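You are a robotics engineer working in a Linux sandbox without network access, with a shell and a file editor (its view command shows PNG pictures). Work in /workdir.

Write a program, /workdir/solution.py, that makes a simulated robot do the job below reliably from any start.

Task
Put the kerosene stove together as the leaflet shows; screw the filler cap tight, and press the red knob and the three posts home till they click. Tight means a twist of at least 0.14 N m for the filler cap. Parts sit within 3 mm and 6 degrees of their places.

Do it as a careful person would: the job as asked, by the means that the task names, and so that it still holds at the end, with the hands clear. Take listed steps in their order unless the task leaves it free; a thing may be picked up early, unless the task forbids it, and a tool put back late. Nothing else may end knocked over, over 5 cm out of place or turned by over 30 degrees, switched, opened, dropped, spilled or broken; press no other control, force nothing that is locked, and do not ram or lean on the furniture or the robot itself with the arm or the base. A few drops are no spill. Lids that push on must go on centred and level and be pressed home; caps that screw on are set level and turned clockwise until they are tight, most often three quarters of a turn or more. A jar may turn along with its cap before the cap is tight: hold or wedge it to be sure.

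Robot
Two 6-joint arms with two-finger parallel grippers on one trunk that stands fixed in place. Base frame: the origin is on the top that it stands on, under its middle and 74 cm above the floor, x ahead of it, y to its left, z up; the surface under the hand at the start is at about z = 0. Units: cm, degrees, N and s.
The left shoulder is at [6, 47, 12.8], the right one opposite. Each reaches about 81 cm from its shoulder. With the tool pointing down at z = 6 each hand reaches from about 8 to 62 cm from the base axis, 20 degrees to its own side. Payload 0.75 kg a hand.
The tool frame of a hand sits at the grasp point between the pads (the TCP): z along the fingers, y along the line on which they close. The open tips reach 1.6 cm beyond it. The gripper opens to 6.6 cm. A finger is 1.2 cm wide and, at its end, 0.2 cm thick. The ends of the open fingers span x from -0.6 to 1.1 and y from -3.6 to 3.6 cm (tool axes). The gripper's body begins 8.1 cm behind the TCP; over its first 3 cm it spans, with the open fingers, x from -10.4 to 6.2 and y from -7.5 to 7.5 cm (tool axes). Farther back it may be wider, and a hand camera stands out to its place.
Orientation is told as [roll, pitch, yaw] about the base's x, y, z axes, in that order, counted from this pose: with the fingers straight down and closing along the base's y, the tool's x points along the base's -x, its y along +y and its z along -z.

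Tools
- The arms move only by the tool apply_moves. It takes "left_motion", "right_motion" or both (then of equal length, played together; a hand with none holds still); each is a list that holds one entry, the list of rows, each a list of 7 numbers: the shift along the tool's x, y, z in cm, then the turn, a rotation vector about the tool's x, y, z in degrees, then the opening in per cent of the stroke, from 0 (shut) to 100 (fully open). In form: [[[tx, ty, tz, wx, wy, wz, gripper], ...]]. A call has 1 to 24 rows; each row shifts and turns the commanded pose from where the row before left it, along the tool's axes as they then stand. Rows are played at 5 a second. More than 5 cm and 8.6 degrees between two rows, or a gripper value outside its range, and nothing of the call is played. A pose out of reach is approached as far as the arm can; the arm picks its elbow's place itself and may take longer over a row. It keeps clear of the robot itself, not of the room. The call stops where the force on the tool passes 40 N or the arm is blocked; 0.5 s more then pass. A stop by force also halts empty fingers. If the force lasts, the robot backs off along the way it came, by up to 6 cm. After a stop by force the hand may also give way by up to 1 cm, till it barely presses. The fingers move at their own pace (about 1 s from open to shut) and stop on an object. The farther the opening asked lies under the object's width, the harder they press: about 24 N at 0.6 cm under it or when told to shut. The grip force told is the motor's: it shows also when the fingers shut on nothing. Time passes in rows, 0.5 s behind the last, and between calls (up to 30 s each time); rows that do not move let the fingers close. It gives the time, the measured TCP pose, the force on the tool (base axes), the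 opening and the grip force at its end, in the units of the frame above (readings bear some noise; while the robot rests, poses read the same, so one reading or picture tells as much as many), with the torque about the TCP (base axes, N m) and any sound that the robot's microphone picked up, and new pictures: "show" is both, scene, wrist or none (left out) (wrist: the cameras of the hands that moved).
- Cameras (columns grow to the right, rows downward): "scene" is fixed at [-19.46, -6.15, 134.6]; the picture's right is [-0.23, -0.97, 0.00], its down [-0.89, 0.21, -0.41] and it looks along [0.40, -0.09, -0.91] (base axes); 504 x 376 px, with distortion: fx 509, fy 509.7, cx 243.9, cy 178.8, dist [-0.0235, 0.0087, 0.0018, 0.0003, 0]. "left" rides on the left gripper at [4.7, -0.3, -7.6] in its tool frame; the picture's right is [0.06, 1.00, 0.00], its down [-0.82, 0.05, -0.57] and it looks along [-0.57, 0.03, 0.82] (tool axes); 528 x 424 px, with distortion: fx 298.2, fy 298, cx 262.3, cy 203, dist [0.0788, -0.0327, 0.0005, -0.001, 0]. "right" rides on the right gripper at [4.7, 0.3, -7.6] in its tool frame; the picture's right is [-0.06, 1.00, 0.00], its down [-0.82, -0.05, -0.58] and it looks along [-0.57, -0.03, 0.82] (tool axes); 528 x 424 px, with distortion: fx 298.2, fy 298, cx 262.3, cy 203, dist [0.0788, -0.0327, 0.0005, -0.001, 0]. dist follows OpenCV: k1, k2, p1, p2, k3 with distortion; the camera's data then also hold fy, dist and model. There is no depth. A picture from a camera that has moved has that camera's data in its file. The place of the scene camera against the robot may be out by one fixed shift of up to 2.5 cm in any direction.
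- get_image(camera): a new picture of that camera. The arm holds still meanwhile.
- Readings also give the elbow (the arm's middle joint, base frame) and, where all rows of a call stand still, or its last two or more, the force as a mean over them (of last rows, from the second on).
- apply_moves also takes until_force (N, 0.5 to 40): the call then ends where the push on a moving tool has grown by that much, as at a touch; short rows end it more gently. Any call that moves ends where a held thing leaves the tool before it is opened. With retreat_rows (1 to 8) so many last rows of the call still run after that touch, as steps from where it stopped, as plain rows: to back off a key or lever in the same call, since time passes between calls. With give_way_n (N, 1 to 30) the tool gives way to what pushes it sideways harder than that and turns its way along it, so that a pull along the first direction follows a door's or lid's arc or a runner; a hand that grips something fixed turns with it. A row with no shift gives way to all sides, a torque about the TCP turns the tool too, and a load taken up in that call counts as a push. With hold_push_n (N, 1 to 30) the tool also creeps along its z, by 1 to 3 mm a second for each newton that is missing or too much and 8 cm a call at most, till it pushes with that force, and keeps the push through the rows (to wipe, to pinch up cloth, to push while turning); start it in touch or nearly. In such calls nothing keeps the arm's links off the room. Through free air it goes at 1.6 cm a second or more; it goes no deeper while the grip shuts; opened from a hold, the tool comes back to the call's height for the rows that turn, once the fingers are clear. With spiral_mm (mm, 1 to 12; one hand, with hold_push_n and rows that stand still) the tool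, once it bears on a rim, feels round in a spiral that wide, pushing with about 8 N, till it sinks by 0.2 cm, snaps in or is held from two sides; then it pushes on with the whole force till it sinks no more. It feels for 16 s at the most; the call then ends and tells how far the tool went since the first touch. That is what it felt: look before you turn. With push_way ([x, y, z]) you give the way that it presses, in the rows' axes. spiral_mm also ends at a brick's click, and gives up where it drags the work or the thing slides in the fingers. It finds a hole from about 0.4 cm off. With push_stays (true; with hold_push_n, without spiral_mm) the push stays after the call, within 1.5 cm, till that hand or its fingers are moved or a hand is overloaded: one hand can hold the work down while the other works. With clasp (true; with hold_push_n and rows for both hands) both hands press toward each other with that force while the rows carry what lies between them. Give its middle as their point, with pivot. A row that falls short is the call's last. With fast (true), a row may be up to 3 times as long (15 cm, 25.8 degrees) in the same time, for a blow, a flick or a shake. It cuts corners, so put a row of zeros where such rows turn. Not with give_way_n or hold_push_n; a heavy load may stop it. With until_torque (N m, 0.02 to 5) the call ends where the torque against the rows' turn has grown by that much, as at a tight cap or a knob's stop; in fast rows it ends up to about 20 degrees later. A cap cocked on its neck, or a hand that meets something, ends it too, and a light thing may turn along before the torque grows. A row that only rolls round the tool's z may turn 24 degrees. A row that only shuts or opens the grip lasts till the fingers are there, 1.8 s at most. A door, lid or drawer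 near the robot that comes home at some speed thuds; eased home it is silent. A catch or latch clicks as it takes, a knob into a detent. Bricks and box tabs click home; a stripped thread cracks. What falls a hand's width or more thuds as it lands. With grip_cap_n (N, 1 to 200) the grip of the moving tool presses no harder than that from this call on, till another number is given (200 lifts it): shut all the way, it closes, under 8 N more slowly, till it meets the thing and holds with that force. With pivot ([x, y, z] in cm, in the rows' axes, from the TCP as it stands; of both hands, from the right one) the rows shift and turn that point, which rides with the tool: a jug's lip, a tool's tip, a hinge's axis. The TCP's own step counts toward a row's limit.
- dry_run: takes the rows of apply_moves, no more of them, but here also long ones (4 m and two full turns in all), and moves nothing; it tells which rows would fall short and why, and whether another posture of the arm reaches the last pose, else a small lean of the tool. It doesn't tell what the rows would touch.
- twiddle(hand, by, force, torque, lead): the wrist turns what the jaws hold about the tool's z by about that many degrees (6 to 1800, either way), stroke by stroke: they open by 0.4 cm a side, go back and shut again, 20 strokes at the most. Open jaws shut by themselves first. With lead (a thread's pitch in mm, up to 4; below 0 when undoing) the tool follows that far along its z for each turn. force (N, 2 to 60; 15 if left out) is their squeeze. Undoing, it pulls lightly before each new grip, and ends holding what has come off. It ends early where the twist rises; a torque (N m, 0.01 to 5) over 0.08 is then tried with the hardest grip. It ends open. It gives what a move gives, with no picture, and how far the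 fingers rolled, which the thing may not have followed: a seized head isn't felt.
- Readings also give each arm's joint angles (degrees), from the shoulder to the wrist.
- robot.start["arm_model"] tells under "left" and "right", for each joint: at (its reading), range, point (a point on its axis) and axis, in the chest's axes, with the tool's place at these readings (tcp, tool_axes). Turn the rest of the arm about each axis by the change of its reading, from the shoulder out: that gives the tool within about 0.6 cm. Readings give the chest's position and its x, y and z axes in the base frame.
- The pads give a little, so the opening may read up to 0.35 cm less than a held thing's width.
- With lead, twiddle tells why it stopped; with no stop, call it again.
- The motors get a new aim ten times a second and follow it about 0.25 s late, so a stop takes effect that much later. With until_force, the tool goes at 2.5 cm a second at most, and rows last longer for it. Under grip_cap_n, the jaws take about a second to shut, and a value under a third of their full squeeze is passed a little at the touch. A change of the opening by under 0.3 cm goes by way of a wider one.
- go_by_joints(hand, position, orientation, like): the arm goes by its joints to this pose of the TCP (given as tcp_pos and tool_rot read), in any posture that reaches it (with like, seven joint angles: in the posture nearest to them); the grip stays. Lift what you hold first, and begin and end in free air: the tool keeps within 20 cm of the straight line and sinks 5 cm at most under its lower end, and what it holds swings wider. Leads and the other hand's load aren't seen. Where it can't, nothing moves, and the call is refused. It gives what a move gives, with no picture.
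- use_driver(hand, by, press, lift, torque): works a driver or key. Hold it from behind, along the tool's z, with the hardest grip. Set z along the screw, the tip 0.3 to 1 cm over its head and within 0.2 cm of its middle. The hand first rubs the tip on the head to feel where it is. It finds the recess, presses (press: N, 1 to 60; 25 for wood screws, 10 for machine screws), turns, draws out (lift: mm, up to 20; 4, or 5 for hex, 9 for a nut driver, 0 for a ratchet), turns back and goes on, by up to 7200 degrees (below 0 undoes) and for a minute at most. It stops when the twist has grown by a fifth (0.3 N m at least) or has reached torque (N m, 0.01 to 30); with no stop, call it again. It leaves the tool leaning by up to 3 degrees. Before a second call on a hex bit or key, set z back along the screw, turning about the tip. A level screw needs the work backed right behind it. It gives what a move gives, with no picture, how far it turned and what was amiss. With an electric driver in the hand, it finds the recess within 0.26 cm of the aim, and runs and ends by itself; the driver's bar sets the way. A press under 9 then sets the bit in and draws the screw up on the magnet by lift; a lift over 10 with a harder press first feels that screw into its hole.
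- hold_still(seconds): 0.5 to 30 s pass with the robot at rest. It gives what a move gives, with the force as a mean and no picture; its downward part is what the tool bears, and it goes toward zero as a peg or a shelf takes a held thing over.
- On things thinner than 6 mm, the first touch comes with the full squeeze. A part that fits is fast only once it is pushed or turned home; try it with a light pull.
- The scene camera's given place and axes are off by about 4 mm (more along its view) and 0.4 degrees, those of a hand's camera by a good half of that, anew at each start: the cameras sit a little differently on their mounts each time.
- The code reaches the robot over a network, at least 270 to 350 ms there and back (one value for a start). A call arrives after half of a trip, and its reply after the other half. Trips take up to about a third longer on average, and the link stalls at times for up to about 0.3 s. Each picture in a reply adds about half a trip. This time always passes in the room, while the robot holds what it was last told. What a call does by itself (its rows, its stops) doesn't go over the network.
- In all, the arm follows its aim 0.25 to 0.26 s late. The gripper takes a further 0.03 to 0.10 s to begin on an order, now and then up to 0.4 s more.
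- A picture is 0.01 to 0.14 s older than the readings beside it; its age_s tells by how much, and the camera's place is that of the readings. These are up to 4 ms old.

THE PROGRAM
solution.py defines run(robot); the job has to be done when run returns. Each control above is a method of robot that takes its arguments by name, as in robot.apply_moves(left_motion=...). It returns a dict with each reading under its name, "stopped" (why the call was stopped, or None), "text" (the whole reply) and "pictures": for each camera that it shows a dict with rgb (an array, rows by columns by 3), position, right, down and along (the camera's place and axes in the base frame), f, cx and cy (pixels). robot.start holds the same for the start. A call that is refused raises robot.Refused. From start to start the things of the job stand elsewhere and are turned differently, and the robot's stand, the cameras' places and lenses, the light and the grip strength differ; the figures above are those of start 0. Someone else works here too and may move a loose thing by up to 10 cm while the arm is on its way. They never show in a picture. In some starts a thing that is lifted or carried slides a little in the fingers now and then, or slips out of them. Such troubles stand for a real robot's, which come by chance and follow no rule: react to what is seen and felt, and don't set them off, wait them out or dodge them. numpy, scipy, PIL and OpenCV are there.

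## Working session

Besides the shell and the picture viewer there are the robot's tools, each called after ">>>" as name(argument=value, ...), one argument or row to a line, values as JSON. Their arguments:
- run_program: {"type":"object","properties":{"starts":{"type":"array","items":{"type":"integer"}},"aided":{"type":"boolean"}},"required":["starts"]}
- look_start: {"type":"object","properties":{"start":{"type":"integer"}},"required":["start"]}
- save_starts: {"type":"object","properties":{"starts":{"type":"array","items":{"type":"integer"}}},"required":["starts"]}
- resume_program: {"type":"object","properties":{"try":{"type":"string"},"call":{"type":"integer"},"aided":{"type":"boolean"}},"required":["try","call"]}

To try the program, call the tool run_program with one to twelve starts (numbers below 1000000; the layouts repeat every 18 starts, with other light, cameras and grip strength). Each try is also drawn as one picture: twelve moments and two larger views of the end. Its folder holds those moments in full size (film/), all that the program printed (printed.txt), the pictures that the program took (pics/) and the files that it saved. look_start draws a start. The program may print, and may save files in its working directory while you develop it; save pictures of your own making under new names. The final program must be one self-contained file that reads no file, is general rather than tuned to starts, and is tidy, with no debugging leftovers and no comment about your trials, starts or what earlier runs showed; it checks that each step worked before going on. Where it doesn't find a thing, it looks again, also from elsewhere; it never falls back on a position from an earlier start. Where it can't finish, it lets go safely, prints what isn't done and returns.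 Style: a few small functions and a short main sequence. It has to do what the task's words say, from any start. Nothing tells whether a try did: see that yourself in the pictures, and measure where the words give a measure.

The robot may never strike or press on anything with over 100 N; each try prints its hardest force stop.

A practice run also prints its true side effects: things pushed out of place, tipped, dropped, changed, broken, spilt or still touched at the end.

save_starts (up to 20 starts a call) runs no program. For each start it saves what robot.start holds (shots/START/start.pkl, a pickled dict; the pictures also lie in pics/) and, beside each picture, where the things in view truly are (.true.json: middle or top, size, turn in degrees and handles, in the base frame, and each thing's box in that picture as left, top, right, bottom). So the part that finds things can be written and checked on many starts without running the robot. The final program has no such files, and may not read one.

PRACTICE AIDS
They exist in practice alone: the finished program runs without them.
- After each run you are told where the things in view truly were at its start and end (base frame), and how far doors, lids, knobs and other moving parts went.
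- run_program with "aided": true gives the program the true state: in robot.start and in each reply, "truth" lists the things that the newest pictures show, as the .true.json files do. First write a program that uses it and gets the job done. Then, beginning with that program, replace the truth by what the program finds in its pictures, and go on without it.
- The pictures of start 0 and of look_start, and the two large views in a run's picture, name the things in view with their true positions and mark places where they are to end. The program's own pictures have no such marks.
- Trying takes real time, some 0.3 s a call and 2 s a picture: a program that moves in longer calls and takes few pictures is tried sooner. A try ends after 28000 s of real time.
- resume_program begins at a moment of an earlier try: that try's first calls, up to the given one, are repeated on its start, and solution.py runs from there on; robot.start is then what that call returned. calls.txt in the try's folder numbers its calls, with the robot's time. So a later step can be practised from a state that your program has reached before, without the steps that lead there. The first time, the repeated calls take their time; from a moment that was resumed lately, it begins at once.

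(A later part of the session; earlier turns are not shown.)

```bash
cd /workdir && ls && wc -l src/*.py solution.py
```

```text
build.py
dev
mont.py
ov.py
pics
runs
shots
solution.py
src
start0
up.py
v
    73 src/a_geometry.py
   138 src/b_shapes.py
   153 src/c_pictures.py
   175 src/d_arm.py
    74 src/e_parts.py
   114 src/f_plan.py
   164 src/g_find.py
   140 src/h_handle.py
   250 src/i_fit.py
    60 src/z_notes.py
  1344 solution.py
  2685 total
```

```bash
cd /workdir && cat src/a_geometry.py src/b_shapes.py src/c_pictures.py
```

```text
"""Puts the kerosene stove together as its leaflet shows.

Parts are found and measured by fitting their edges in the pictures. The arm first calibrates itself on the tank.
Lengths are in cm and angles in degrees; a pose is a 4 x 4 matrix in the base frame.
"""
from contextlib import suppress
from copy import copy
from dataclasses import dataclass, field
from functools import cached_property, reduce
from itertools import accumulate, product

import cv2
import numpy as np
from numpy.linalg import inv, norm
from scipy.optimize import least_squares
from scipy.spatial.transform import Rotation


class Trouble(Exception):
    """A step did not work."""


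class OutOfReach(Trouble):
    """The arm cannot take a pose."""


# ---------------------------------------------------------------- poses

DOWN = np.diag([-1.0, 1.0, -1.0, 1.0])


def pose(x=0.0, y=0.0, z=0.0, rx=0.0, ry=0.0, rz=0.0):
    """A shift and a rotation vector as a matrix."""
    T = np.eye(4)
    T[:3, :3], T[:3, 3] = cv2.Rodrigues(np.radians([rx, ry, rz], dtype=float))[0], (x, y, z)
    return T


def between(A, B):
    """The shift and the rotation vector that lead from A to B, in A's axes."""
    D = inv(A) @ B
    return np.r_[D[:3, 3], Rotation.from_matrix(D[:3, :3]).as_rotvec(degrees=True)]


def apply(T, points):
    return np.asarray(points) @ T[:3, :3].T + T[:3, 3]


def raised(T, height):
    return pose(z=height) @ T


def heading(T):
    return np.degrees(np.arctan2(T[1, 0], T[0, 0]))


def tilt(T):
    return np.degrees(np.arccos(np.clip(T[2, 2], -1, 1)))


def upright(T, z=None):
    return pose(T[0, 3], T[1, 3], T[2, 3] if z is None else z, rz=heading(T))


def polar(radius, angle):
    return radius * np.cos(np.radians(angle)), radius * np.sin(np.radians(angle))


def grid(radius, pitch):
    line = np.arange(-round(radius / pitch), round(radius / pitch) + 1) * pitch
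    return np.array([(x, y, 0) for x in line for y in line])


# ---------------------------------------------------------------- shapes

@dataclass
class Shape:
    """The edges of a thing, and the surfaces that can hide them, in its own upright frame."""
    rings: list = field(default_factory=list)   # x, y, z, radius
    walls: list = field(default_factory=list)   # x, y, bottom, radius, height
    discs: list = field(default_factory=list)   # x, y, z, inner radius, outer radius
    lines: list = field(default_factory=list)   # two end points

    def __add__(self, other):
        return Shape(*(a + b for a, b in zip(vars(self).values(), vars(other).values())))

    def at(self, T):
        def moved(items):
            return [(*apply(T, item[:3]), *item[3:]) for item in items]
        return Shape(moved(self.rings), moved(self.walls), moved(self.discs), [apply(T, ends) for ends in self.lines])

    def edges(self, eye, pitch):
        """Points on the edges and outlines, with the direction of each."""
        points, ways, lines = [], [], list(self.lines)
        for x, y, z, r in self.rings:
            a = np.linspace(0, 2 * np.pi, int(np.clip(2 * np.pi * r / pitch, 14, 110)), endpoint=False)
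            points.append(np.c_[x + r * np.cos(a), y + r * np.sin(a), z + 0 * a])
            ways.append(np.c_[-np.sin(a), np.cos(a), 0 * a])
        for x, y, z, r, height in self.walls:
            toward = np.arctan2(eye[1] - y, eye[0] - x)
            aside = np.arccos(r / max(np.hypot(eye[0] - x, eye[1] - y), r))
            for a in (toward - aside, toward + aside):
                lines.append([(x + r * np.cos(a), y + r * np.sin(a), top) for top in (z, z + height)])
        for a, b in np.array(lines, float):
            n = int(np.clip(norm(b - a) / pitch, 2, 40))
            points.append(a + np.outer((np.arange(n) + 0.5) / n, b - a))
            ways.append(np.tile((b - a) / norm(b - a), (n, 1)))
        return np.vstack(points), np.vstack(ways)

    def hides(self, points, eye):
        ray = eye - points
        length, flat = norm(ray, axis=1), (ray[:, :2] ** 2).sum(1) + 1e-9
        hidden = np.zeros(len(points), bool)
        for x, y, z, r, height in self.walls:
            offset = points[:, :2] - (x, y)
            along = (offset * ray[:, :2]).sum(1)
            square = along ** 2 - flat * ((offset ** 2).sum(1) - (r - 0.02) ** 2)
            for side in (-1, 1):
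                t = (side * np.sqrt(np.maximum(square, 0)) - along) / flat
                level = points[:, 2] + t * ray[:, 2] - z
                hidden |= (square > 0) & (t * length > 0.08) & (t < 1) & (level > -0.01) & (level < height)
        for x, y, z, inner, outer in self.discs:
            t = (z - points[:, 2]) / (ray[:, 2] + 1e-9)
            r = norm(points[:, :2] + t[:, None] * ray[:, :2] - (x, y), axis=1)
            hidden |= (t * length > 0.05) & (t < 1) & (r > inner) & (r < outer)
        return hidden

    def size(self):
        """The radius and the height of an upright cylinder round it."""
        return max(np.hypot(x, y) + r for x, y, _, r in self.rings), max(ring[2] for ring in self.rings)

    def surface(self):
        """Points over the outside, to keep clear of."""
        points = [np.linspace(a, b, 8) for a, b in self.lines]
        for x, y, z, r, height in self.walls:
            angles = np.linspace(0, 360, int(4 + 4 * r), endpoint=False)
            for level in np.arange(z + height, z - 0.01, -2.0):
                points.append(np.c_[np.transpose(polar(r, angles)) + (x, y), level + 0 * angles])
        return np.vstack(points)


def rod(r, bottom, top):
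    return Shape([(0, 0, bottom, r), (0, 0, top, r)], [(0, 0, bottom, r, top - bottom)], [(0, 0, top, 0, r - 0.03)])


def pipe(r, bore, bottom, top):
    return Shape([(0, 0, bottom, r), (0, 0, top, r), (0, 0, top, bore)], [(0, 0, bottom, r, top - bottom)],
                 [(0, 0, top, bore + 0.03, r - 0.03)])


def sleeve(r, bore, top):
    return pipe(r, bore, 0, top) + Shape([(0, 0, 0, bore)], [(0, 0, 0, bore, top)])


def socket(r, top):
    return pipe(r, 0.63, 5, top - 0.01) + Shape(discs=[(0, 0, top - 0.2, 0, r)])


def copies(shape, places):
    return sum((shape.at(place) for place in places), Shape())


def around(radius, angles, z=0.0):
    return [pose(*polar(radius, angle), z, rz=angle) for angle in angles]


WICK_ANGLES, POST_ANGLES, NECK_ANGLE, SPINDLE_ANGLE = range(30, 360, 60), (60, 180, 300), 120, 240
TANK = (Shape([(0, 0, 4.95, 9.62), (0, 0, 0.5, 9.85)], [(0, 0, 0, 9.62, 4.95)], [(0, 0, 4.9, 0, 9.6)])
        + rod(1.41, 5, 8.53)
        + copies(socket(0.95, 6.8), around(3.4, WICK_ANGLES))
        + copies(socket(0.98, 6.2), around(8.1, POST_ANGLES))
        + copies(rod(1.24, 5, 5.15) + rod(0.99, 5.15, 6.25), around(7.9, [NECK_ANGLE]))
        + copies(rod(0.8, 5, 5.38) + rod(0.28, 5.38, 6.36), around(7.9, [SPINDLE_ANGLE])))
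TUBE = rod(0.59, 0, 4.3) + rod(0.5, 4.3, 4.87) + Shape([(0, 0, 5.08, 0.3)])
POST = rod(0.6, 0, 12.15) + rod(0.37, 12.15, 13.2)
PLATE = (pipe(6.45, 6.15, 0, 0.7) + rod(1.89, 0.25, 2.0)
         + Shape([(0, 0, 0.6, 4.7), (0, 0, 0.6, 5.0)], discs=[(0, 0, 0.25, 0, 6.45)])
         + copies(Shape([(0, 0, 0.25, 0.73)]), around(3.4, WICK_ANGLES)))
SPREADER = Shape([(0, 0, 0.88, 2.8), (0, 0, 1.0, 2.68), (0, 0, 1.0, 0.79), (0, 0, 2.4, 0.66)],
                 [(0, 0, 1.0, 0.79, 1.2), (0, 0, 0.6, 2.78, 0.25)], [(0, 0, 1.0, 0, 2.65), (0, 0, 2.4, 0, 0.63)])
FIN = Shape(lines=[[(4.2, y, 2.35), (9.3, y, 2.35)] for y in (-0.19, 0.19)])
RING = (sleeve(9.5, 6.52, 0.3) + copies(FIN, around(0, (0, 120, 240)))
        + copies(Shape([(0, 0, 0.3, 0.46)]), around(8.1, POST_ANGLES)))
TUBE_HOLES = [pose(x, y, 0.5) for x, y in ((-4.5, -7.5), (-4.5, -2.5), (0, -2.5), (-4.5, 2.5), (0, 2.5), (-4.5, 7.5))]
POST_HOLES = [pose(5, y, 0.5) for y in (-6, 0, 6)]
CORNERS = [(-6.5, -9.5, 2.15), (7, -9.5, 2.15), (7, 9.5, 2.15), (-6.5, 9.5, 2.15)]
RACK = (Shape(lines=[[CORNERS[i - 1], CORNERS[i]] for i in range(4)])
        + copies(Shape([(0, 0, 1.65, 0.71)], discs=[(0, 0, 1.64, 0, 3)]), TUBE_HOLES + POST_HOLES))


def finger_edges(width):
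    corners = [(1.4, 2.61, -2.25), (0.89, 0, 1.58), (-0.16, 0, 1.58), (-1.95, 0.5, -3.25)]
    return Shape(lines=[[(x, side * (y + width / 2), z) for x, y, z in corners[i:i + 2]]
                        for side in (-1, 1) for i in range(3)])


def finger_gap(points, width):
    """About how far points in the tool frame are from the fingers."""
    x, y, back = points[..., 0], abs(points[..., 1]) - width / 2, 1.58 - points[..., 2]
    near = np.interp(back, (0, 3.8, 5.6, 6.5), (0.9, 1.4, 2.2, 2.95))
    return np.max([-back, back - 10, x - near, np.maximum(-0.16 - 0.37 * back, -3) - x,
                   0.1 * back - y, 0.83 * (y - np.minimum(0.1 + 0.68 * back, 4.2))], axis=0)


def body_gap(points, width):
    """About how far points in the tool frame are from the gripper's body and camera."""
    boxes = (((1.35, 0, -12), (4.85, max(5.5, 4.2 + width / 2), 3.9)), ((-7, 0, -11), (3.4, 3.5, 2.9)),
             ((4.7, 0, -9), (1.7, 2.2, 1.8)))
    return np.min([(abs(points - middle) - half).max(-1) for middle, half in boxes], axis=0)


# ---------------------------------------------------------------- pictures

LYING = (0.5, 0.5, 0.06, 0.15, 0.15, 3.0)   # how far the pose of a thing on the table may differ from a guess


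class View:
    """A picture, with the camera's pose and with the pixels that the fingers leave free."""

    def __init__(self, picture):
        self.rgb = picture["rgb"]
        self.focal, self.centre = np.array([picture["f"], picture["fy"]]), np.array([picture["cx"], picture["cy"]])
        self.distortion = np.array(picture["dist"], float)
        self.pose = pose(*picture["position"])
        self.pose[:3, :3] = Rotation.from_matrix(np.transpose([picture[k] for k in ("right", "down", "along")])).as_matrix()
        soft = cv2.GaussianBlur(np.log(self.rgb.astype(np.float32) + 25), (0, 0), 0.9)
        self.slopes = [cv2.Sobel(soft, -1, dx, 1 - dx, scale=1 / 8) for dx in (1, 0)]
        self.free = np.ones(self.rgb.shape[:2], bool)

    def rays(self, pixels):
        lens = np.array([[self.focal[0], 0, self.centre[0]], [0, self.focal[1], self.centre[1]], [0, 0, 1]])
        flat = cv2.undistortPoints(np.reshape(pixels, (-1, 1, 2)).astype(float), lens, self.distortion)[:, 0]
        return np.c_[flat, np.ones(len(flat))] @ self.pose[:3, :3].T

    def mask(self, hides):
        """Leaves out the pixels whose rays, from the camera on, a function calls hidden."""
        height, breadth = self.free.shape
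        hidden = hides(self.pose[:3, 3], self.rays(np.mgrid[1.5:breadth:4, 1.5:height:4].T))
        hidden = cv2.dilate(hidden.reshape(height // 4, -1).astype(np.uint8), np.ones((3, 3), np.uint8))
        self.free &= cv2.resize(hidden, (breadth, height), interpolation=cv2.INTER_NEAREST) == 0

    def mask_fingers(self, tool, width):
        def hides(eye, rays):
            eye, rays = apply(inv(tool), eye), rays @ tool[:3, :3]
            return np.any([finger_gap(eye + rays * (z - eye[2]) / rays[:, 2:], width) < 0.05 for z in np.arange(1.57, -6.8, -0.3)], 0)
        self.mask(hides)

    def mask_shape(self, shape, T):
        self.mask(lambda eye, rays: shape.hides(apply(inv(T), eye + 40 * rays), apply(inv(T), eye)))

    def unmasked(self):
        view = copy(self)
        view.free = np.ones_like(self.free)
        return view

    def pixels(self, points):
        local = apply(inv(self.pose), points)
        x, y = (np.clip(local[..., i] / np.maximum(local[..., 2], 0.5), -1.3, 1.3) for i in (0, 1))
        k1, k2, p1, p2, k3 = self.distortion
        r2 = x * x + y * y
        k = 1 + r2 * (k1 + r2 * (k2 + r2 * k3))
        bent = [x * k + 2 * p1 * x * y + p2 * (r2 + 2 * x * x), y * k + p1 * (r2 + 2 * y * y) + 2 * p2 * x * y]
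        return np.stack(bent, -1) * self.focal + self.centre

    def lookup(self, pixels):
        """Row and column of each pixel, and whether the picture shows it."""
        height, breadth = self.free.shape
        u, v = (np.clip(np.rint(pixels[..., i]).astype(int), 2, n - 3) for i, n in enumerate((breadth, height)))
        return v, u, (u > 2) & (v > 2) & (u < breadth - 3) & (v < height - 3) & self.free[v, u]

    def outline(self, shape, T, others=(), pitch=0.25):
        """The edge points of a shape that nothing hides, and the normal of each in the picture."""
        points, ways = shape.edges(apply(inv(T), self.pose[:3, 3]), pitch)
        points, ways = apply(T, points), ways @ T[:3, :3].T
        for cover, place in ((shape, T), *others):
            shown = ~cover.hides(apply(inv(place), points), apply(inv(place), self.pose[:3, 3]))
            points, ways = points[shown], ways[shown]
        along = self.pixels(points + 0.01 * ways) - self.pixels(points)
        return points, along[:, ::-1] * (1, -1) / (norm(along, axis=1, keepdims=True) + 1e-9)

    def nearest_edges(self, pixels, normals, reach):
        """How far along each normal the nearest clear edge lies, and how clear it is."""
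        steps = np.arange(-np.ceil(2.5 * reach) - 1, np.ceil(2.5 * reach) + 1.1, 0.5)
        spots = (pixels[:, None] + steps[:, None] * normals[:, None]).astype(np.float32)
        slopes = [cv2.remap(slope, spots, None, cv2.INTER_LINEAR) for slope in self.slopes]
        strength = edge_strength(*slopes, normals[:, :1, None], normals[:, 1:, None])
        before, here, after = strength[:, :-2], strength[:, 1:-1], strength[:, 2:]
        clear = (here > before) * (here >= after) * here / (here + 0.04)
        best = np.arange(len(pixels)), np.argmax(clear * np.exp(-0.5 * (steps[1:-1] / reach) ** 2), axis=1)
        fine = 0.25 * (before - after)[best] / np.minimum((before - 2 * here + after)[best], -1e-9)
        return steps[best[1] + 1] + np.clip(fine, -0.25, 0.25), clear[best]

    @cached_property
    def edge_maps(self):
        """For twelve directions: how much stronger the edges near each pixel are along it than across it."""
        maps = [edge_strength(*self.slopes, *np.float32(polar(1, a))) for a in range(0, 180, 15)]
        wide = np.array([cv2.GaussianBlur(cv2.dilate(m / (m + 0.04), np.ones((5, 5))), (0, 0), 1.2) for m in maps])
        return wide - np.roll(wide, 6, axis=0)

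    def votes(self, shape, T, shifts, others=(), pitch=0.5):
        """For each shift of a shape: the edge strength under its outline, and the share of it that is in sight."""
        points, normals = self.outline(shape, T, others, pitch)
        direction = np.rint(np.arctan2(normals[:, 1], normals[:, 0]) * 12 / np.pi).astype(int) % 12
        v, u, shown = self.lookup(self.pixels(points + shifts[:, None]))
        return np.array([(self.edge_maps[direction, v, u] * shown).sum(1), shown.sum(1)]) / (len(points) + 1)

    def share(self, points):
        return self.lookup(self.pixels(points))[2].mean()


def edge_strength(dx, dy, nx, ny):
    return np.sqrt(np.maximum(((dx * nx + dy * ny) ** 2 - 2 * (dx * ny - dy * nx) ** 2).sum(-1), 0))


@dataclass
class Fit:
    pose: np.ndarray
    score: float            # the share of the visible outline that lies on clear edges
    points: int
    weight: np.ndarray      # the inverse covariance of the pose


def fit(views, shape, guess, spread, others=(), start=None, pivot=np.eye(4), reaches=(4, 3, 2, 1.5, 1, 1)):
    """Slides a shape onto the edges in the views. Spread says how far it may shift and turn in the pivot's frame."""
    T, prior = guess if start is None else start, np.diag(1 / np.square(spread))
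    for reach in reaches:
        slopes, offsets, clear = np.zeros((0, 6)), np.zeros(0), np.zeros(0)
        frame = T @ pivot
        for view in views:
            points, normals = view.outline(shape, T, others)
            shown = view.lookup(view.pixels(points))[2]
            if shown.any():
                points, normals, pixels = points[shown], normals[shown], view.pixels(points[shown])
                nudged = [view.pixels(apply(frame @ pose(*e) @ inv(frame), points)) for e in 0.01 * np.eye(6)]
                slopes = np.r_[slopes, 100 * ((nudged - pixels) * normals).sum(-1).T]
                offsets, clear = np.c_[np.array([offsets, clear]), view.nearest_edges(pixels, normals, reach)]
        step = np.zeros(6)
        for _ in range(3):
            trust = clear / (1 + ((offsets - slopes @ step) / (0.6 * reach)) ** 2) ** 2 / 4
            weight = slopes.T @ (slopes * trust[:, None])
            step = np.linalg.solve(weight + prior, slopes.T @ (trust * offsets) - prior @ between(guess @ pivot, frame))
        T = frame @ pose(*step) @ inv(pivot)
    return Fit(T, (clear * np.exp(-0.5 * offsets ** 2)).sum() / (len(clear) + 3), len(clear), weight)


def support(views, shape, T, shifts, others=(), pitch=0.5):
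    """How well the views bear out each shift of a shape. What only one of them shows counts for less."""
    strength, share = sum((view.votes(shape, T, shifts, others, pitch) for view in views), np.zeros((2, len(shifts))))
    return strength / (share + min(0.25 * len(views), 1) + 1e-9)


def likeliest(views, shape, poses, shifts, others, pitch):
    """Each pose with its best shift, those first that the views bear out best."""
    scores = np.array([support(views, shape, T, shifts, others, pitch) for T in poses])
    return [pose(*shifts[np.argmax(scores[i])]) @ poses[i] for i in np.argsort(-scores.max(1))]


def search(views, shape, guess, radius, turns=(0,), others=(), spread=LYING):
    """The best fit of a shape among level shifts and turns of a guess."""
    shifts = grid(radius, max(0.012 * min(norm(view.pose[:3, 3] - guess[:3, 3]) for view in views), radius / 25))
    starts = likeliest(views, shape, [guess @ pose(rz=angle) for angle in turns], shifts, others, 0.5 + radius / 10)
    return max((fit(views, shape, start, spread, others) for start in starts[:3]), key=lambda found: found.score)
```

```bash
cd /workdir && cat src/d_arm.py src/e_parts.py src/f_plan.py
```

```text
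# ---------------------------------------------------------------- arms

JOINTS = [0, 1, 3, 4, 5, 6]
FRICTION = np.array([0.27, 0.45, 0.52, 0.18, 0.2, 0.25])   # how far each joint trails its command
YIELD = 0.115                                              # how far a joint gives to 1 N at a lever of 1 cm a degree
STROKE = 6.59


class Arm:
    """One arm: its joints, where its tool and camera truly are, and moves that allow for sag and friction."""

    def __init__(self, robot, side):
        self.robot, self.side = robot, side
        model, chest = robot.start["arm_model"][side], np.array(robot.start["chest position"])
        self.zero, self.limits, points, axes = (np.array(model[k], float)[JOINTS] for k in ("at", "range", "point", "axis"))
        self.points, self.axes = points + chest, axes / norm(axes, axis=1, keepdims=True)
        self.twists = np.array([np.r_[np.c_[np.cross(np.eye(3), a), np.cross(p, a)], np.zeros((1, 4))]
                                for p, a in zip(self.points, self.axes)])
        self.home = pose(*(model["tcp"] + chest))
        self.home[:3, :3] = Rotation.from_matrix(np.transpose(model["tool_axes"])).as_matrix()
        self.errors = np.zeros(12)      # of the joints' zeros, then of the hand's mount
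        self.base = np.eye(4)           # brings what this arm sees into line with the other
        self.sag = np.array([0, 0.7, 0.55, 0, 0.05, 0])
        self.opening, self.heard = STROKE, ""
        self.load, self.held = None, None   # the part in the fingers, and its pose in the tool frame
        self.read(robot.start)
        view = View(robot.start["pictures"][side])
        self.camera_mount, self.tool_mount = inv(self.reading) @ view.pose, np.eye(4)
        self.find_fingers(view)
        self.command, self.adrift, self.calibrated = self.reading, True, False

    def links(self, q):
        angles = np.radians(q - self.zero)[:, None, None]
        turns = np.eye(4) + np.sin(angles) * self.twists + (1 - np.cos(angles)) * self.twists @ self.twists
        return list(accumulate(turns, np.matmul))

    def forward(self, q):
        return self.links(q)[-1] @ self.home

    def slopes(self, q):
        """How the tool shifts and turns with each joint."""
        links = self.links(q)
        axes = np.array([link[:3, :3] @ axis for link, axis in zip(links, self.axes)])
        levers = (links[-1] @ self.home)[:3, 3] - [apply(link, point) for link, point in zip(links, self.points)]
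        return np.c_[np.radians(np.cross(axes, levers)), axes].T

    def inverse(self, T, q):
        for _ in range(25):
            now, slopes = self.forward(q), self.slopes(q)
            miss = np.r_[T[:3, 3] - now[:3, 3], now[:3, :3] @ between(now, T)[3:]]
            if abs(miss).max() < 1e-3:
                return q
            step = np.linalg.solve(slopes.T @ slopes + 1e-5 * np.eye(6), slopes.T @ miss)
            q = q + step * min(1, 40 / abs(step).max())
        raise OutOfReach("a pose is out of reach")

    def hand(self, q, errors=None):
        errors = self.errors if errors is None else errors
        return self.base @ self.forward(q + errors[:6]) @ pose(*errors[6:])

    def tool(self, q=None):
        return self.hand(self.q if q is None else q) @ self.tool_mount

    def solve(self, tool, near=None):
        """The joint readings at which the fingers truly are at this pose."""
        T = inv(self.base) @ tool @ inv(pose(*self.errors[6:]) @ self.tool_mount)
        if near is None:
            x, y, _ = apply(T, (0, 0, -20)) - self.points[1]
            q = self.inverse(T, np.array([self.axes[0, 2] * np.degrees(np.arctan2(y, x)), 10, 80, 0, 80, 0]))
            q[5] = (q[5] + 180) % 360 - 180
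        else:
            q = self.inverse(T, near + self.errors[:6])
        q = q - self.errors[:6]
        if (q < self.limits[:, 0] + 2).any() or (q > self.limits[:, 1] - 2).any():
            raise OutOfReach("a pose is beyond a joint's range")
        return q

    def read(self, reply):
        self.reply, self.width = reply, reply[self.side + "_width"]
        self.reading = pose(*reply[self.side + "_tcp_pos"]) @ DOWN
        self.reading[:3, :3] = Rotation.from_euler("xyz", reply[self.side + "_tool_rot"], degrees=True).as_matrix() @ DOWN[:3, :3]
        self.q = self.inverse(self.reading, np.array(reply[self.side + "_joint angles"], float)[JOINTS])

    def find_fingers(self, view):
        """Measures where the fingers are against the camera."""
        guess = view.pose @ inv(self.camera_mount)
        fits = [fit([view], finger_edges(self.width), guess, [0.3] * 6, start=guess @ pose(*shift), reaches=(6, 4, 3, 2, 1, 1))
                for shift in grid(0.3, 0.3)]
        self.tool_mount = inv(guess) @ max(fits, key=lambda found: found.score).pose

    def look(self):
        self.play([], show="wrist")
        view = View(self.reply["pictures"][self.side])
        view.q, view.pose = self.q, self.hand(self.q) @ self.camera_mount
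        view.mask_fingers(self.tool(), self.width)
        return view

    def settle(self):
        """Sets the command anew, in free air, after the robot has changed it by itself."""
        self.command, self.adrift = self.forward(self.q - self.sag), False
        angles = Rotation.from_matrix((self.command @ DOWN)[:3, :3]).as_euler("xyz", degrees=True)
        self.read(self.robot.go_by_joints(hand=self.side, position=self.command[:3, 3].tolist(), orientation=angles.tolist()))

    def allows(self, path):
        """Whether the robot can follow a path without meeting itself."""
        poses = [self.command] + [self.forward(q - self.sag) for q in path[::-(len(path) // 24 + 1)][::-1]]
        rows = [[*between(a, b).tolist(), 100] for a, b in zip(poses, poses[1:])]
        return "short" not in self.robot.dry_run(**{self.side + "_motion": [rows]})["text"]

    def send(self, rows, **options):
        """Plays rows at the present opening. Returns whether they ran to their end."""
        for first in range(0, len(rows), 24):
            batch = np.round(rows[first:first + 24], 5).tolist()
            motion = {self.side + "_motion": [[[*row, 100 * self.opening / STROKE] for row in batch]]}
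            self.read(self.robot.apply_moves(**motion, **options))
            self.heard += str(self.reply.get("heard", ""))
            whole = not self.reply["stopped"] and "short by" not in self.reply["text"]
            self.command = reduce(np.matmul, [pose(*row) for row in batch], self.command) if whole else self.reading
            self.adrift |= not whole
            if self.load and not self.holds(self.load):
                part, self.load = self.load, None
                part.pose, part.lost = None, True
                raise Trouble(f"the {part.name} has left the fingers")
            if not whole:
                return False
        return True

    def play(self, path, opening=None, rest=1, push=0.0, **options):
        """Leads the joints through a list of angles, a row for each, bearing down with so many newtons."""
        self.opening = self.opening if opening is None else min(opening, STROKE)
        command, rows = self.command, []
        for before, q in zip([self.q, *path], path):
            lead = FRICTION * np.clip((q - before) * len(path) / 0.12, -1, 1) - push * YIELD * self.slopes(q)[2]
            aim = self.forward(q - self.sag + lead)
            for left in range(int(max(norm(between(command, aim).reshape(2, 3), axis=1) / (4.9, 8.5))), -1, -1):
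                rows.append(between(command, aim) / (left + 1))
                command = command @ pose(*rows[-1])
        if not self.send(rows + [np.zeros(6)] * rest, **options):
            raise Trouble("the arm was stopped")
        note_play(self, rows, path)

    def straight(self, goal, pace=2.0, q=None):
        """The joint angles along the straight way to a pose, so many cm apart."""
        path = [self.q if q is None else q]
        start = self.tool(path[0])
        way = between(start, goal)
        rows = int(max(norm(way[:3]) / pace, norm(way[3:]) / 6)) + 1
        for row in range(1, rows + 1):
            path.append(self.solve(start @ pose(*way * row / rows), path[-1]))
        return path[1:]

    def line(self, goal, pace=2.0, **options):
        self.play(self.straight(goal, pace), **options)

    def press(self, force):
        """Shifts the command till the motors bear straight down with so many newtons."""
        excess = np.subtract(self.reply[self.side + "_force"], (0, 0, force))
        aim = self.forward(self.inverse(self.command, self.q) + YIELD * excess @ self.slopes(self.q)[:3])
        self.send([between(self.command, aim), *np.zeros((2, 6))])
        note("press", force, self.reply[self.side + "_force"], self.tool()[:3, 3])

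    def grip(self, opening):
        """Shuts the fingers as the arm stands, or takes the strain off the arm and opens them."""
        self.play([self.q] if opening else [], opening, rest=5)

    def holds(self, part):
        return max(part.width - 0.5, 0.07) < self.width < part.width + 0.5

    def load_pose(self):
        return self.tool() @ self.held

    def learn_sag(self, goal):
        self.sag = self.sag + 0.35 * np.clip(self.q - goal, -1.5, 1.5)


# ---------------------------------------------------------------- parts

@dataclass(eq=False)
class Part:
    name: str
    shape: Shape
    seat: np.ndarray = None     # its place, in the tank's frame
    depth: float = 0.0          # from the first touch down to the seat
    width: float = 0.0          # between the fingers
    level: float = 0.0          # of the pads' middle, above the part's foot
    offset: float = 0.0         # of the grip from the part's axis
    phase: float = 0.0          # the turn from the part's y axis to the line on which the fingers close
    symmetry: int = 0           # the least turn that leaves it the same; 0 where it is round
    clicks: bool = False
    hole: np.ndarray = None     # its place in the rack
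    pose: np.ndarray = None     # where it was last seen
    lost: bool = True           # whether it has to be looked for
    placed: bool = False        # whether it stands on the stove
    turned: float = 0.0         # how far it has been screwed on


def all_parts():
    """The parts in the leaflet's order."""
    return [Part("knob", rod(1.29, 0.03, 1.97), *around(7.9, [SPINDLE_ANGLE], 5.35), 1.05, 2.6, 1.25, clicks=True),
            Part("cap", rod(1.385, 0.05, 1.8), *around(7.9, [NECK_ANGLE], 5.8), 0.45, 2.8, 1.25),
            *(Part("tube", TUBE, seat, 1.8, 1.2, 3.7, hole=hole)
              for seat, hole in zip(around(3.4, WICK_ANGLES, 5.0), TUBE_HOLES)),
            Part("plate", PLATE, pose(z=8.6), 1.5, 4.1, 1.5, phase=30, symmetry=60),
            Part("shield", sleeve(6.06, 5.85, 6), pose(z=8.88), 0.45, 0.2, 5.3, offset=5.93),
            Part("wide sleeve", sleeve(4.61, 4.31, 7.2), pose(z=8.88), 0.35, 0.3, 6.5, offset=4.46),
            Part("narrow sleeve", sleeve(2.39, 2.12, 7.2), pose(z=8.88), 1.75, 4.8, 6.8),
            Part("spreader", SPREADER, pose(z=15.45), 0.65, 1.6, 2.05),
            *(Part("post", POST, seat, 1.2, 1.2, 11.1, clicks=True, hole=hole)
              for seat, hole in zip(around(8.1, POST_ANGLES, 5.0), POST_HOLES)),
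            Part("ring", RING, pose(z=17.15), 1.15, 5.2, 1.5, offset=6.75, phase=-90, symmetry=120)]


class Job:
    """What is known of the table, and the arms that work on it."""

    def __init__(self, robot):
        self.right, self.left = Arm(robot, "right"), Arm(robot, "left")
        self.tank, self.rack, self.parts = Part("tank", TANK, symmetry=360), Part("rack", RACK), all_parts()
        self.fence, self.far, self.side = np.zeros((0, 3)), 0, 0

    def stove(self, without=None):
        return sum((part.shape.at(part.seat) for part in self.parts if part.placed and part is not without), TANK)

    def full_rack(self, without=None):
        return sum((part.shape.at(part.hole) for part in self.parts if part.hole is not None and part is not without), RACK)

    def shapes(self, without=None):
        """The shape of each thing that stands on the table by itself."""
        loose = [part for part in self.parts
                 if part.hole is None and not part.placed and part not in (without, self.right.load, self.left.load)]
        return {self.tank: self.stove(without), self.rack: self.full_rack(without), **{part: part.shape for part in loose}}

    def things(self, without=None):
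        """Shape and pose of all whose place is known."""
        return [(shape, thing.pose) for thing, shape in self.shapes(without).items() if not thing.lost]

    def obstacles(self, without=None):
        body = copies(rod(9, 0, 16), [pose(*arm.points[0, :2]) for arm in (self.right, self.left)]) + rod(5, 0, 40)
        seen = [apply(thing.pose, shape.surface()) for thing, shape in self.shapes(without).items() if thing.pose is not None]
        return np.vstack([self.fence, body.surface(), *seen])

    def fence_in(self):
        """Keeps the hands over the ground that the parts take up: walls and the leaflet stand beyond it."""
        points = np.vstack([apply(T, shape.surface()) for shape, T in self.things()])
        self.far, self.side = max(self.far, points[:, 0].max() + 3), min(self.side, points[:, 1].min() - 2)
        self.fence = np.array([(self.far + 0.2 * z, y, z) for y in range(-75, 40, 4) for z in range(2, 28, 4)]
                              + [(x, self.side, z) for x in range(0, 65, 4) for z in range(2, 45, 4)])


# ---------------------------------------------------------------- planning

PAD = pose(0.27, 0, 0.8)    # the middle of the pads, in the tool frame
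PARKED = np.array([0, -3, 83, 0, 100, 0])


def clearance(arm, q, width, obstacles):
    """How far the arm and its load are from the obstacles."""
    tool, links = arm.tool(q), arm.links(q)
    local = apply(inv(tool), obstacles)
    local = local[norm(local, axis=1) < 26]
    gaps = [body_gap(local, width), 2.5 * finger_gap(local, width)]
    elbow, wrist = apply(links[2], arm.points[2]), apply(links[4], arm.points[4])
    for a, b in (((arm.points[1] + elbow) / 2, elbow), (elbow, wrist), (wrist, apply(tool, (0, 0, -13)))):
        along = np.clip((obstacles - a) @ (b - a) / norm(b - a) ** 2, 0, 1)
        gaps.append(norm(obstacles - a - np.outer(along, b - a), axis=1) - 3.5)
    return min(np.min(gap, initial=9) for gap in gaps)


def load_clearance(arm, q, obstacles):
    if not arm.load:
        return 9
    radius, top = arm.load.shape.size()
    local = apply(inv(arm.tool(q) @ arm.held), obstacles)
    return np.maximum(norm(local[:, :2], axis=1) - radius, abs(local[:, 2] - top / 2) - top / 2).min()


def strain(arm, tool, width, obstacles, headroom=4):
    """How awkward it is to work at a pose and above it: near things, stretched, folded or twisted."""
    try:
        q = arm.solve(tool)
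        elbow = min(q[2], arm.solve(raised(tool, headroom), q)[2])
    except OutOfReach:
        return np.inf
    gap = clearance(arm, q, width, obstacles)
    bends = np.maximum([(60 - elbow) / 20, (q[2] - 145) / 10, (35 - q[4]) / 15, (abs(q[5]) - 130) / 25], 0)
    return np.inf if gap < 0 or elbow < 24 else 12 * np.exp(-gap / 0.9) + bends @ bends + abs(q[5]) / 200


def gape(part):
    return min(part.width + 1.8, STROKE)


def grips(part):
    """Poses of the tool in the part's frame, with what each one's lean costs."""
    for lean, flip in product(range(-16, 41, 8), (0, 180) if part.offset else (0,)):
        at = pose(rz=part.phase) @ pose(0, part.offset, part.level, rz=flip)
        yield at @ pose(ry=-lean) @ DOWN @ inv(PAD), ((lean - 8) / (20 if lean > 0 else 12)) ** 2


def headroom(job, part):
    """The height over its seat at which a part is brought in."""
    return max(job.stove().size()[1] + 1.5 - part.seat[2, 3], part.depth + 3)


def turns(job, arm, part, place, grip, width):
    """The poses of a part that look the same at a place, each with its cost, those first that are easy to reach and see."""
    obstacles, stove, options = job.obstacles(part), job.stove().at(job.tank.pose), []
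    on_stove = norm((job.tank.pose - place)[:2, 3]) < 9
    for angle in range(0, 360, part.symmetry or 15):
        T = place @ pose(rz=angle)
        tool, inward = T @ grip, (job.tank.pose - T)[:2, 3]
        hidden = part.width < 3 and stove.hides(apply(T, [(0, 0, part.depth + 0.2)]), apply(tool, arm.camera_mount[:3, 3]))[0]
        behind = max(inward @ tool[:2, 0], 0) * on_stove
        options.append((strain(arm, tool, width, obstacles, headroom(job, part) if on_stove else 4) + 3 * hidden + 0.15 * behind, T))
    return sorted(options, key=lambda option: option[0])


def grip_options(job, arm, part, goal):
    """The ways to take a part from where it is to a goal, the easiest first: cost, grip and the part's pose."""
    options = []
    for grip, cost in grips(part):
        takes = turns(job, arm, part, part.pose, grip, gape(part))[:4]
        if takes[0][0] < np.inf:
            put = turns(job, arm, part, goal, grip, part.width + 0.7)[0][0]
            options += [(cost + take + put, grip, start) for take, start in takes if take + put < np.inf]
    return sorted(options, key=lambda option: option[0])


def routes(job, arm, goal):
    """Clear ways to a goal of the joints, the best first. The shoulder lifts the arm over what stands between."""
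    obstacles, options = job.obstacles(), []
    way = np.linspace(0, 1, 201)[:, None]
    hump = np.clip(np.minimum(way, 1 - way) / 0.25, 0, 1)
    progress = (1 - np.cos(np.pi * np.clip(1.25 * way - 0.125, 0, 1))) / 2
    for lift in range(0, 43, 6):
        path = arm.q + (goal - arm.q) * progress - hump * (0, lift, 0, 0, 0, 0)
        rows = np.r_[0, np.cumsum(norm(np.diff(path, axis=0) / (4.5, 4.5, 6, 8, 7, 8), axis=1))]
        even = np.linspace(0, rows[-1], int(rows[-1]) + 3)[1:]
        path = np.transpose([np.interp(even, rows, angles) for angles in path.T])
        gaps = np.array([min(clearance(arm, q, arm.opening, obstacles), load_clearance(arm, q, obstacles)) for q in path])
        if gaps.min() > min(gaps[0] - 0.01, gaps[-1] - 0.01, 0.3):
            low = sum(max(20 - arm.tool(q)[2, 3], 0) for q in path) * (not arm.load)
            options.append((np.exp(-gaps).sum() + lift / 30 + low / 30, list(path)))
    return [path for _, path in sorted(options, key=lambda option: option[0])]


def travel(job, arm, goal, beyond=()):
    """Goes to a goal of the joints, if the robot can get there and go on through the angles beyond."""
    if arm.adrift:
        arm.settle()
    for path in routes(job, arm, goal)[:3] if clearance(arm, goal, arm.opening, job.obstacles()) > 0 else ():
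        if arm.allows(path + list(beyond)):
            arm.play(path)
            arm.learn_sag(goal)
            return True
    return False


def go(job, arm, goal):
    if not travel(job, arm, goal):
        raise Trouble("there is no clear way")
```

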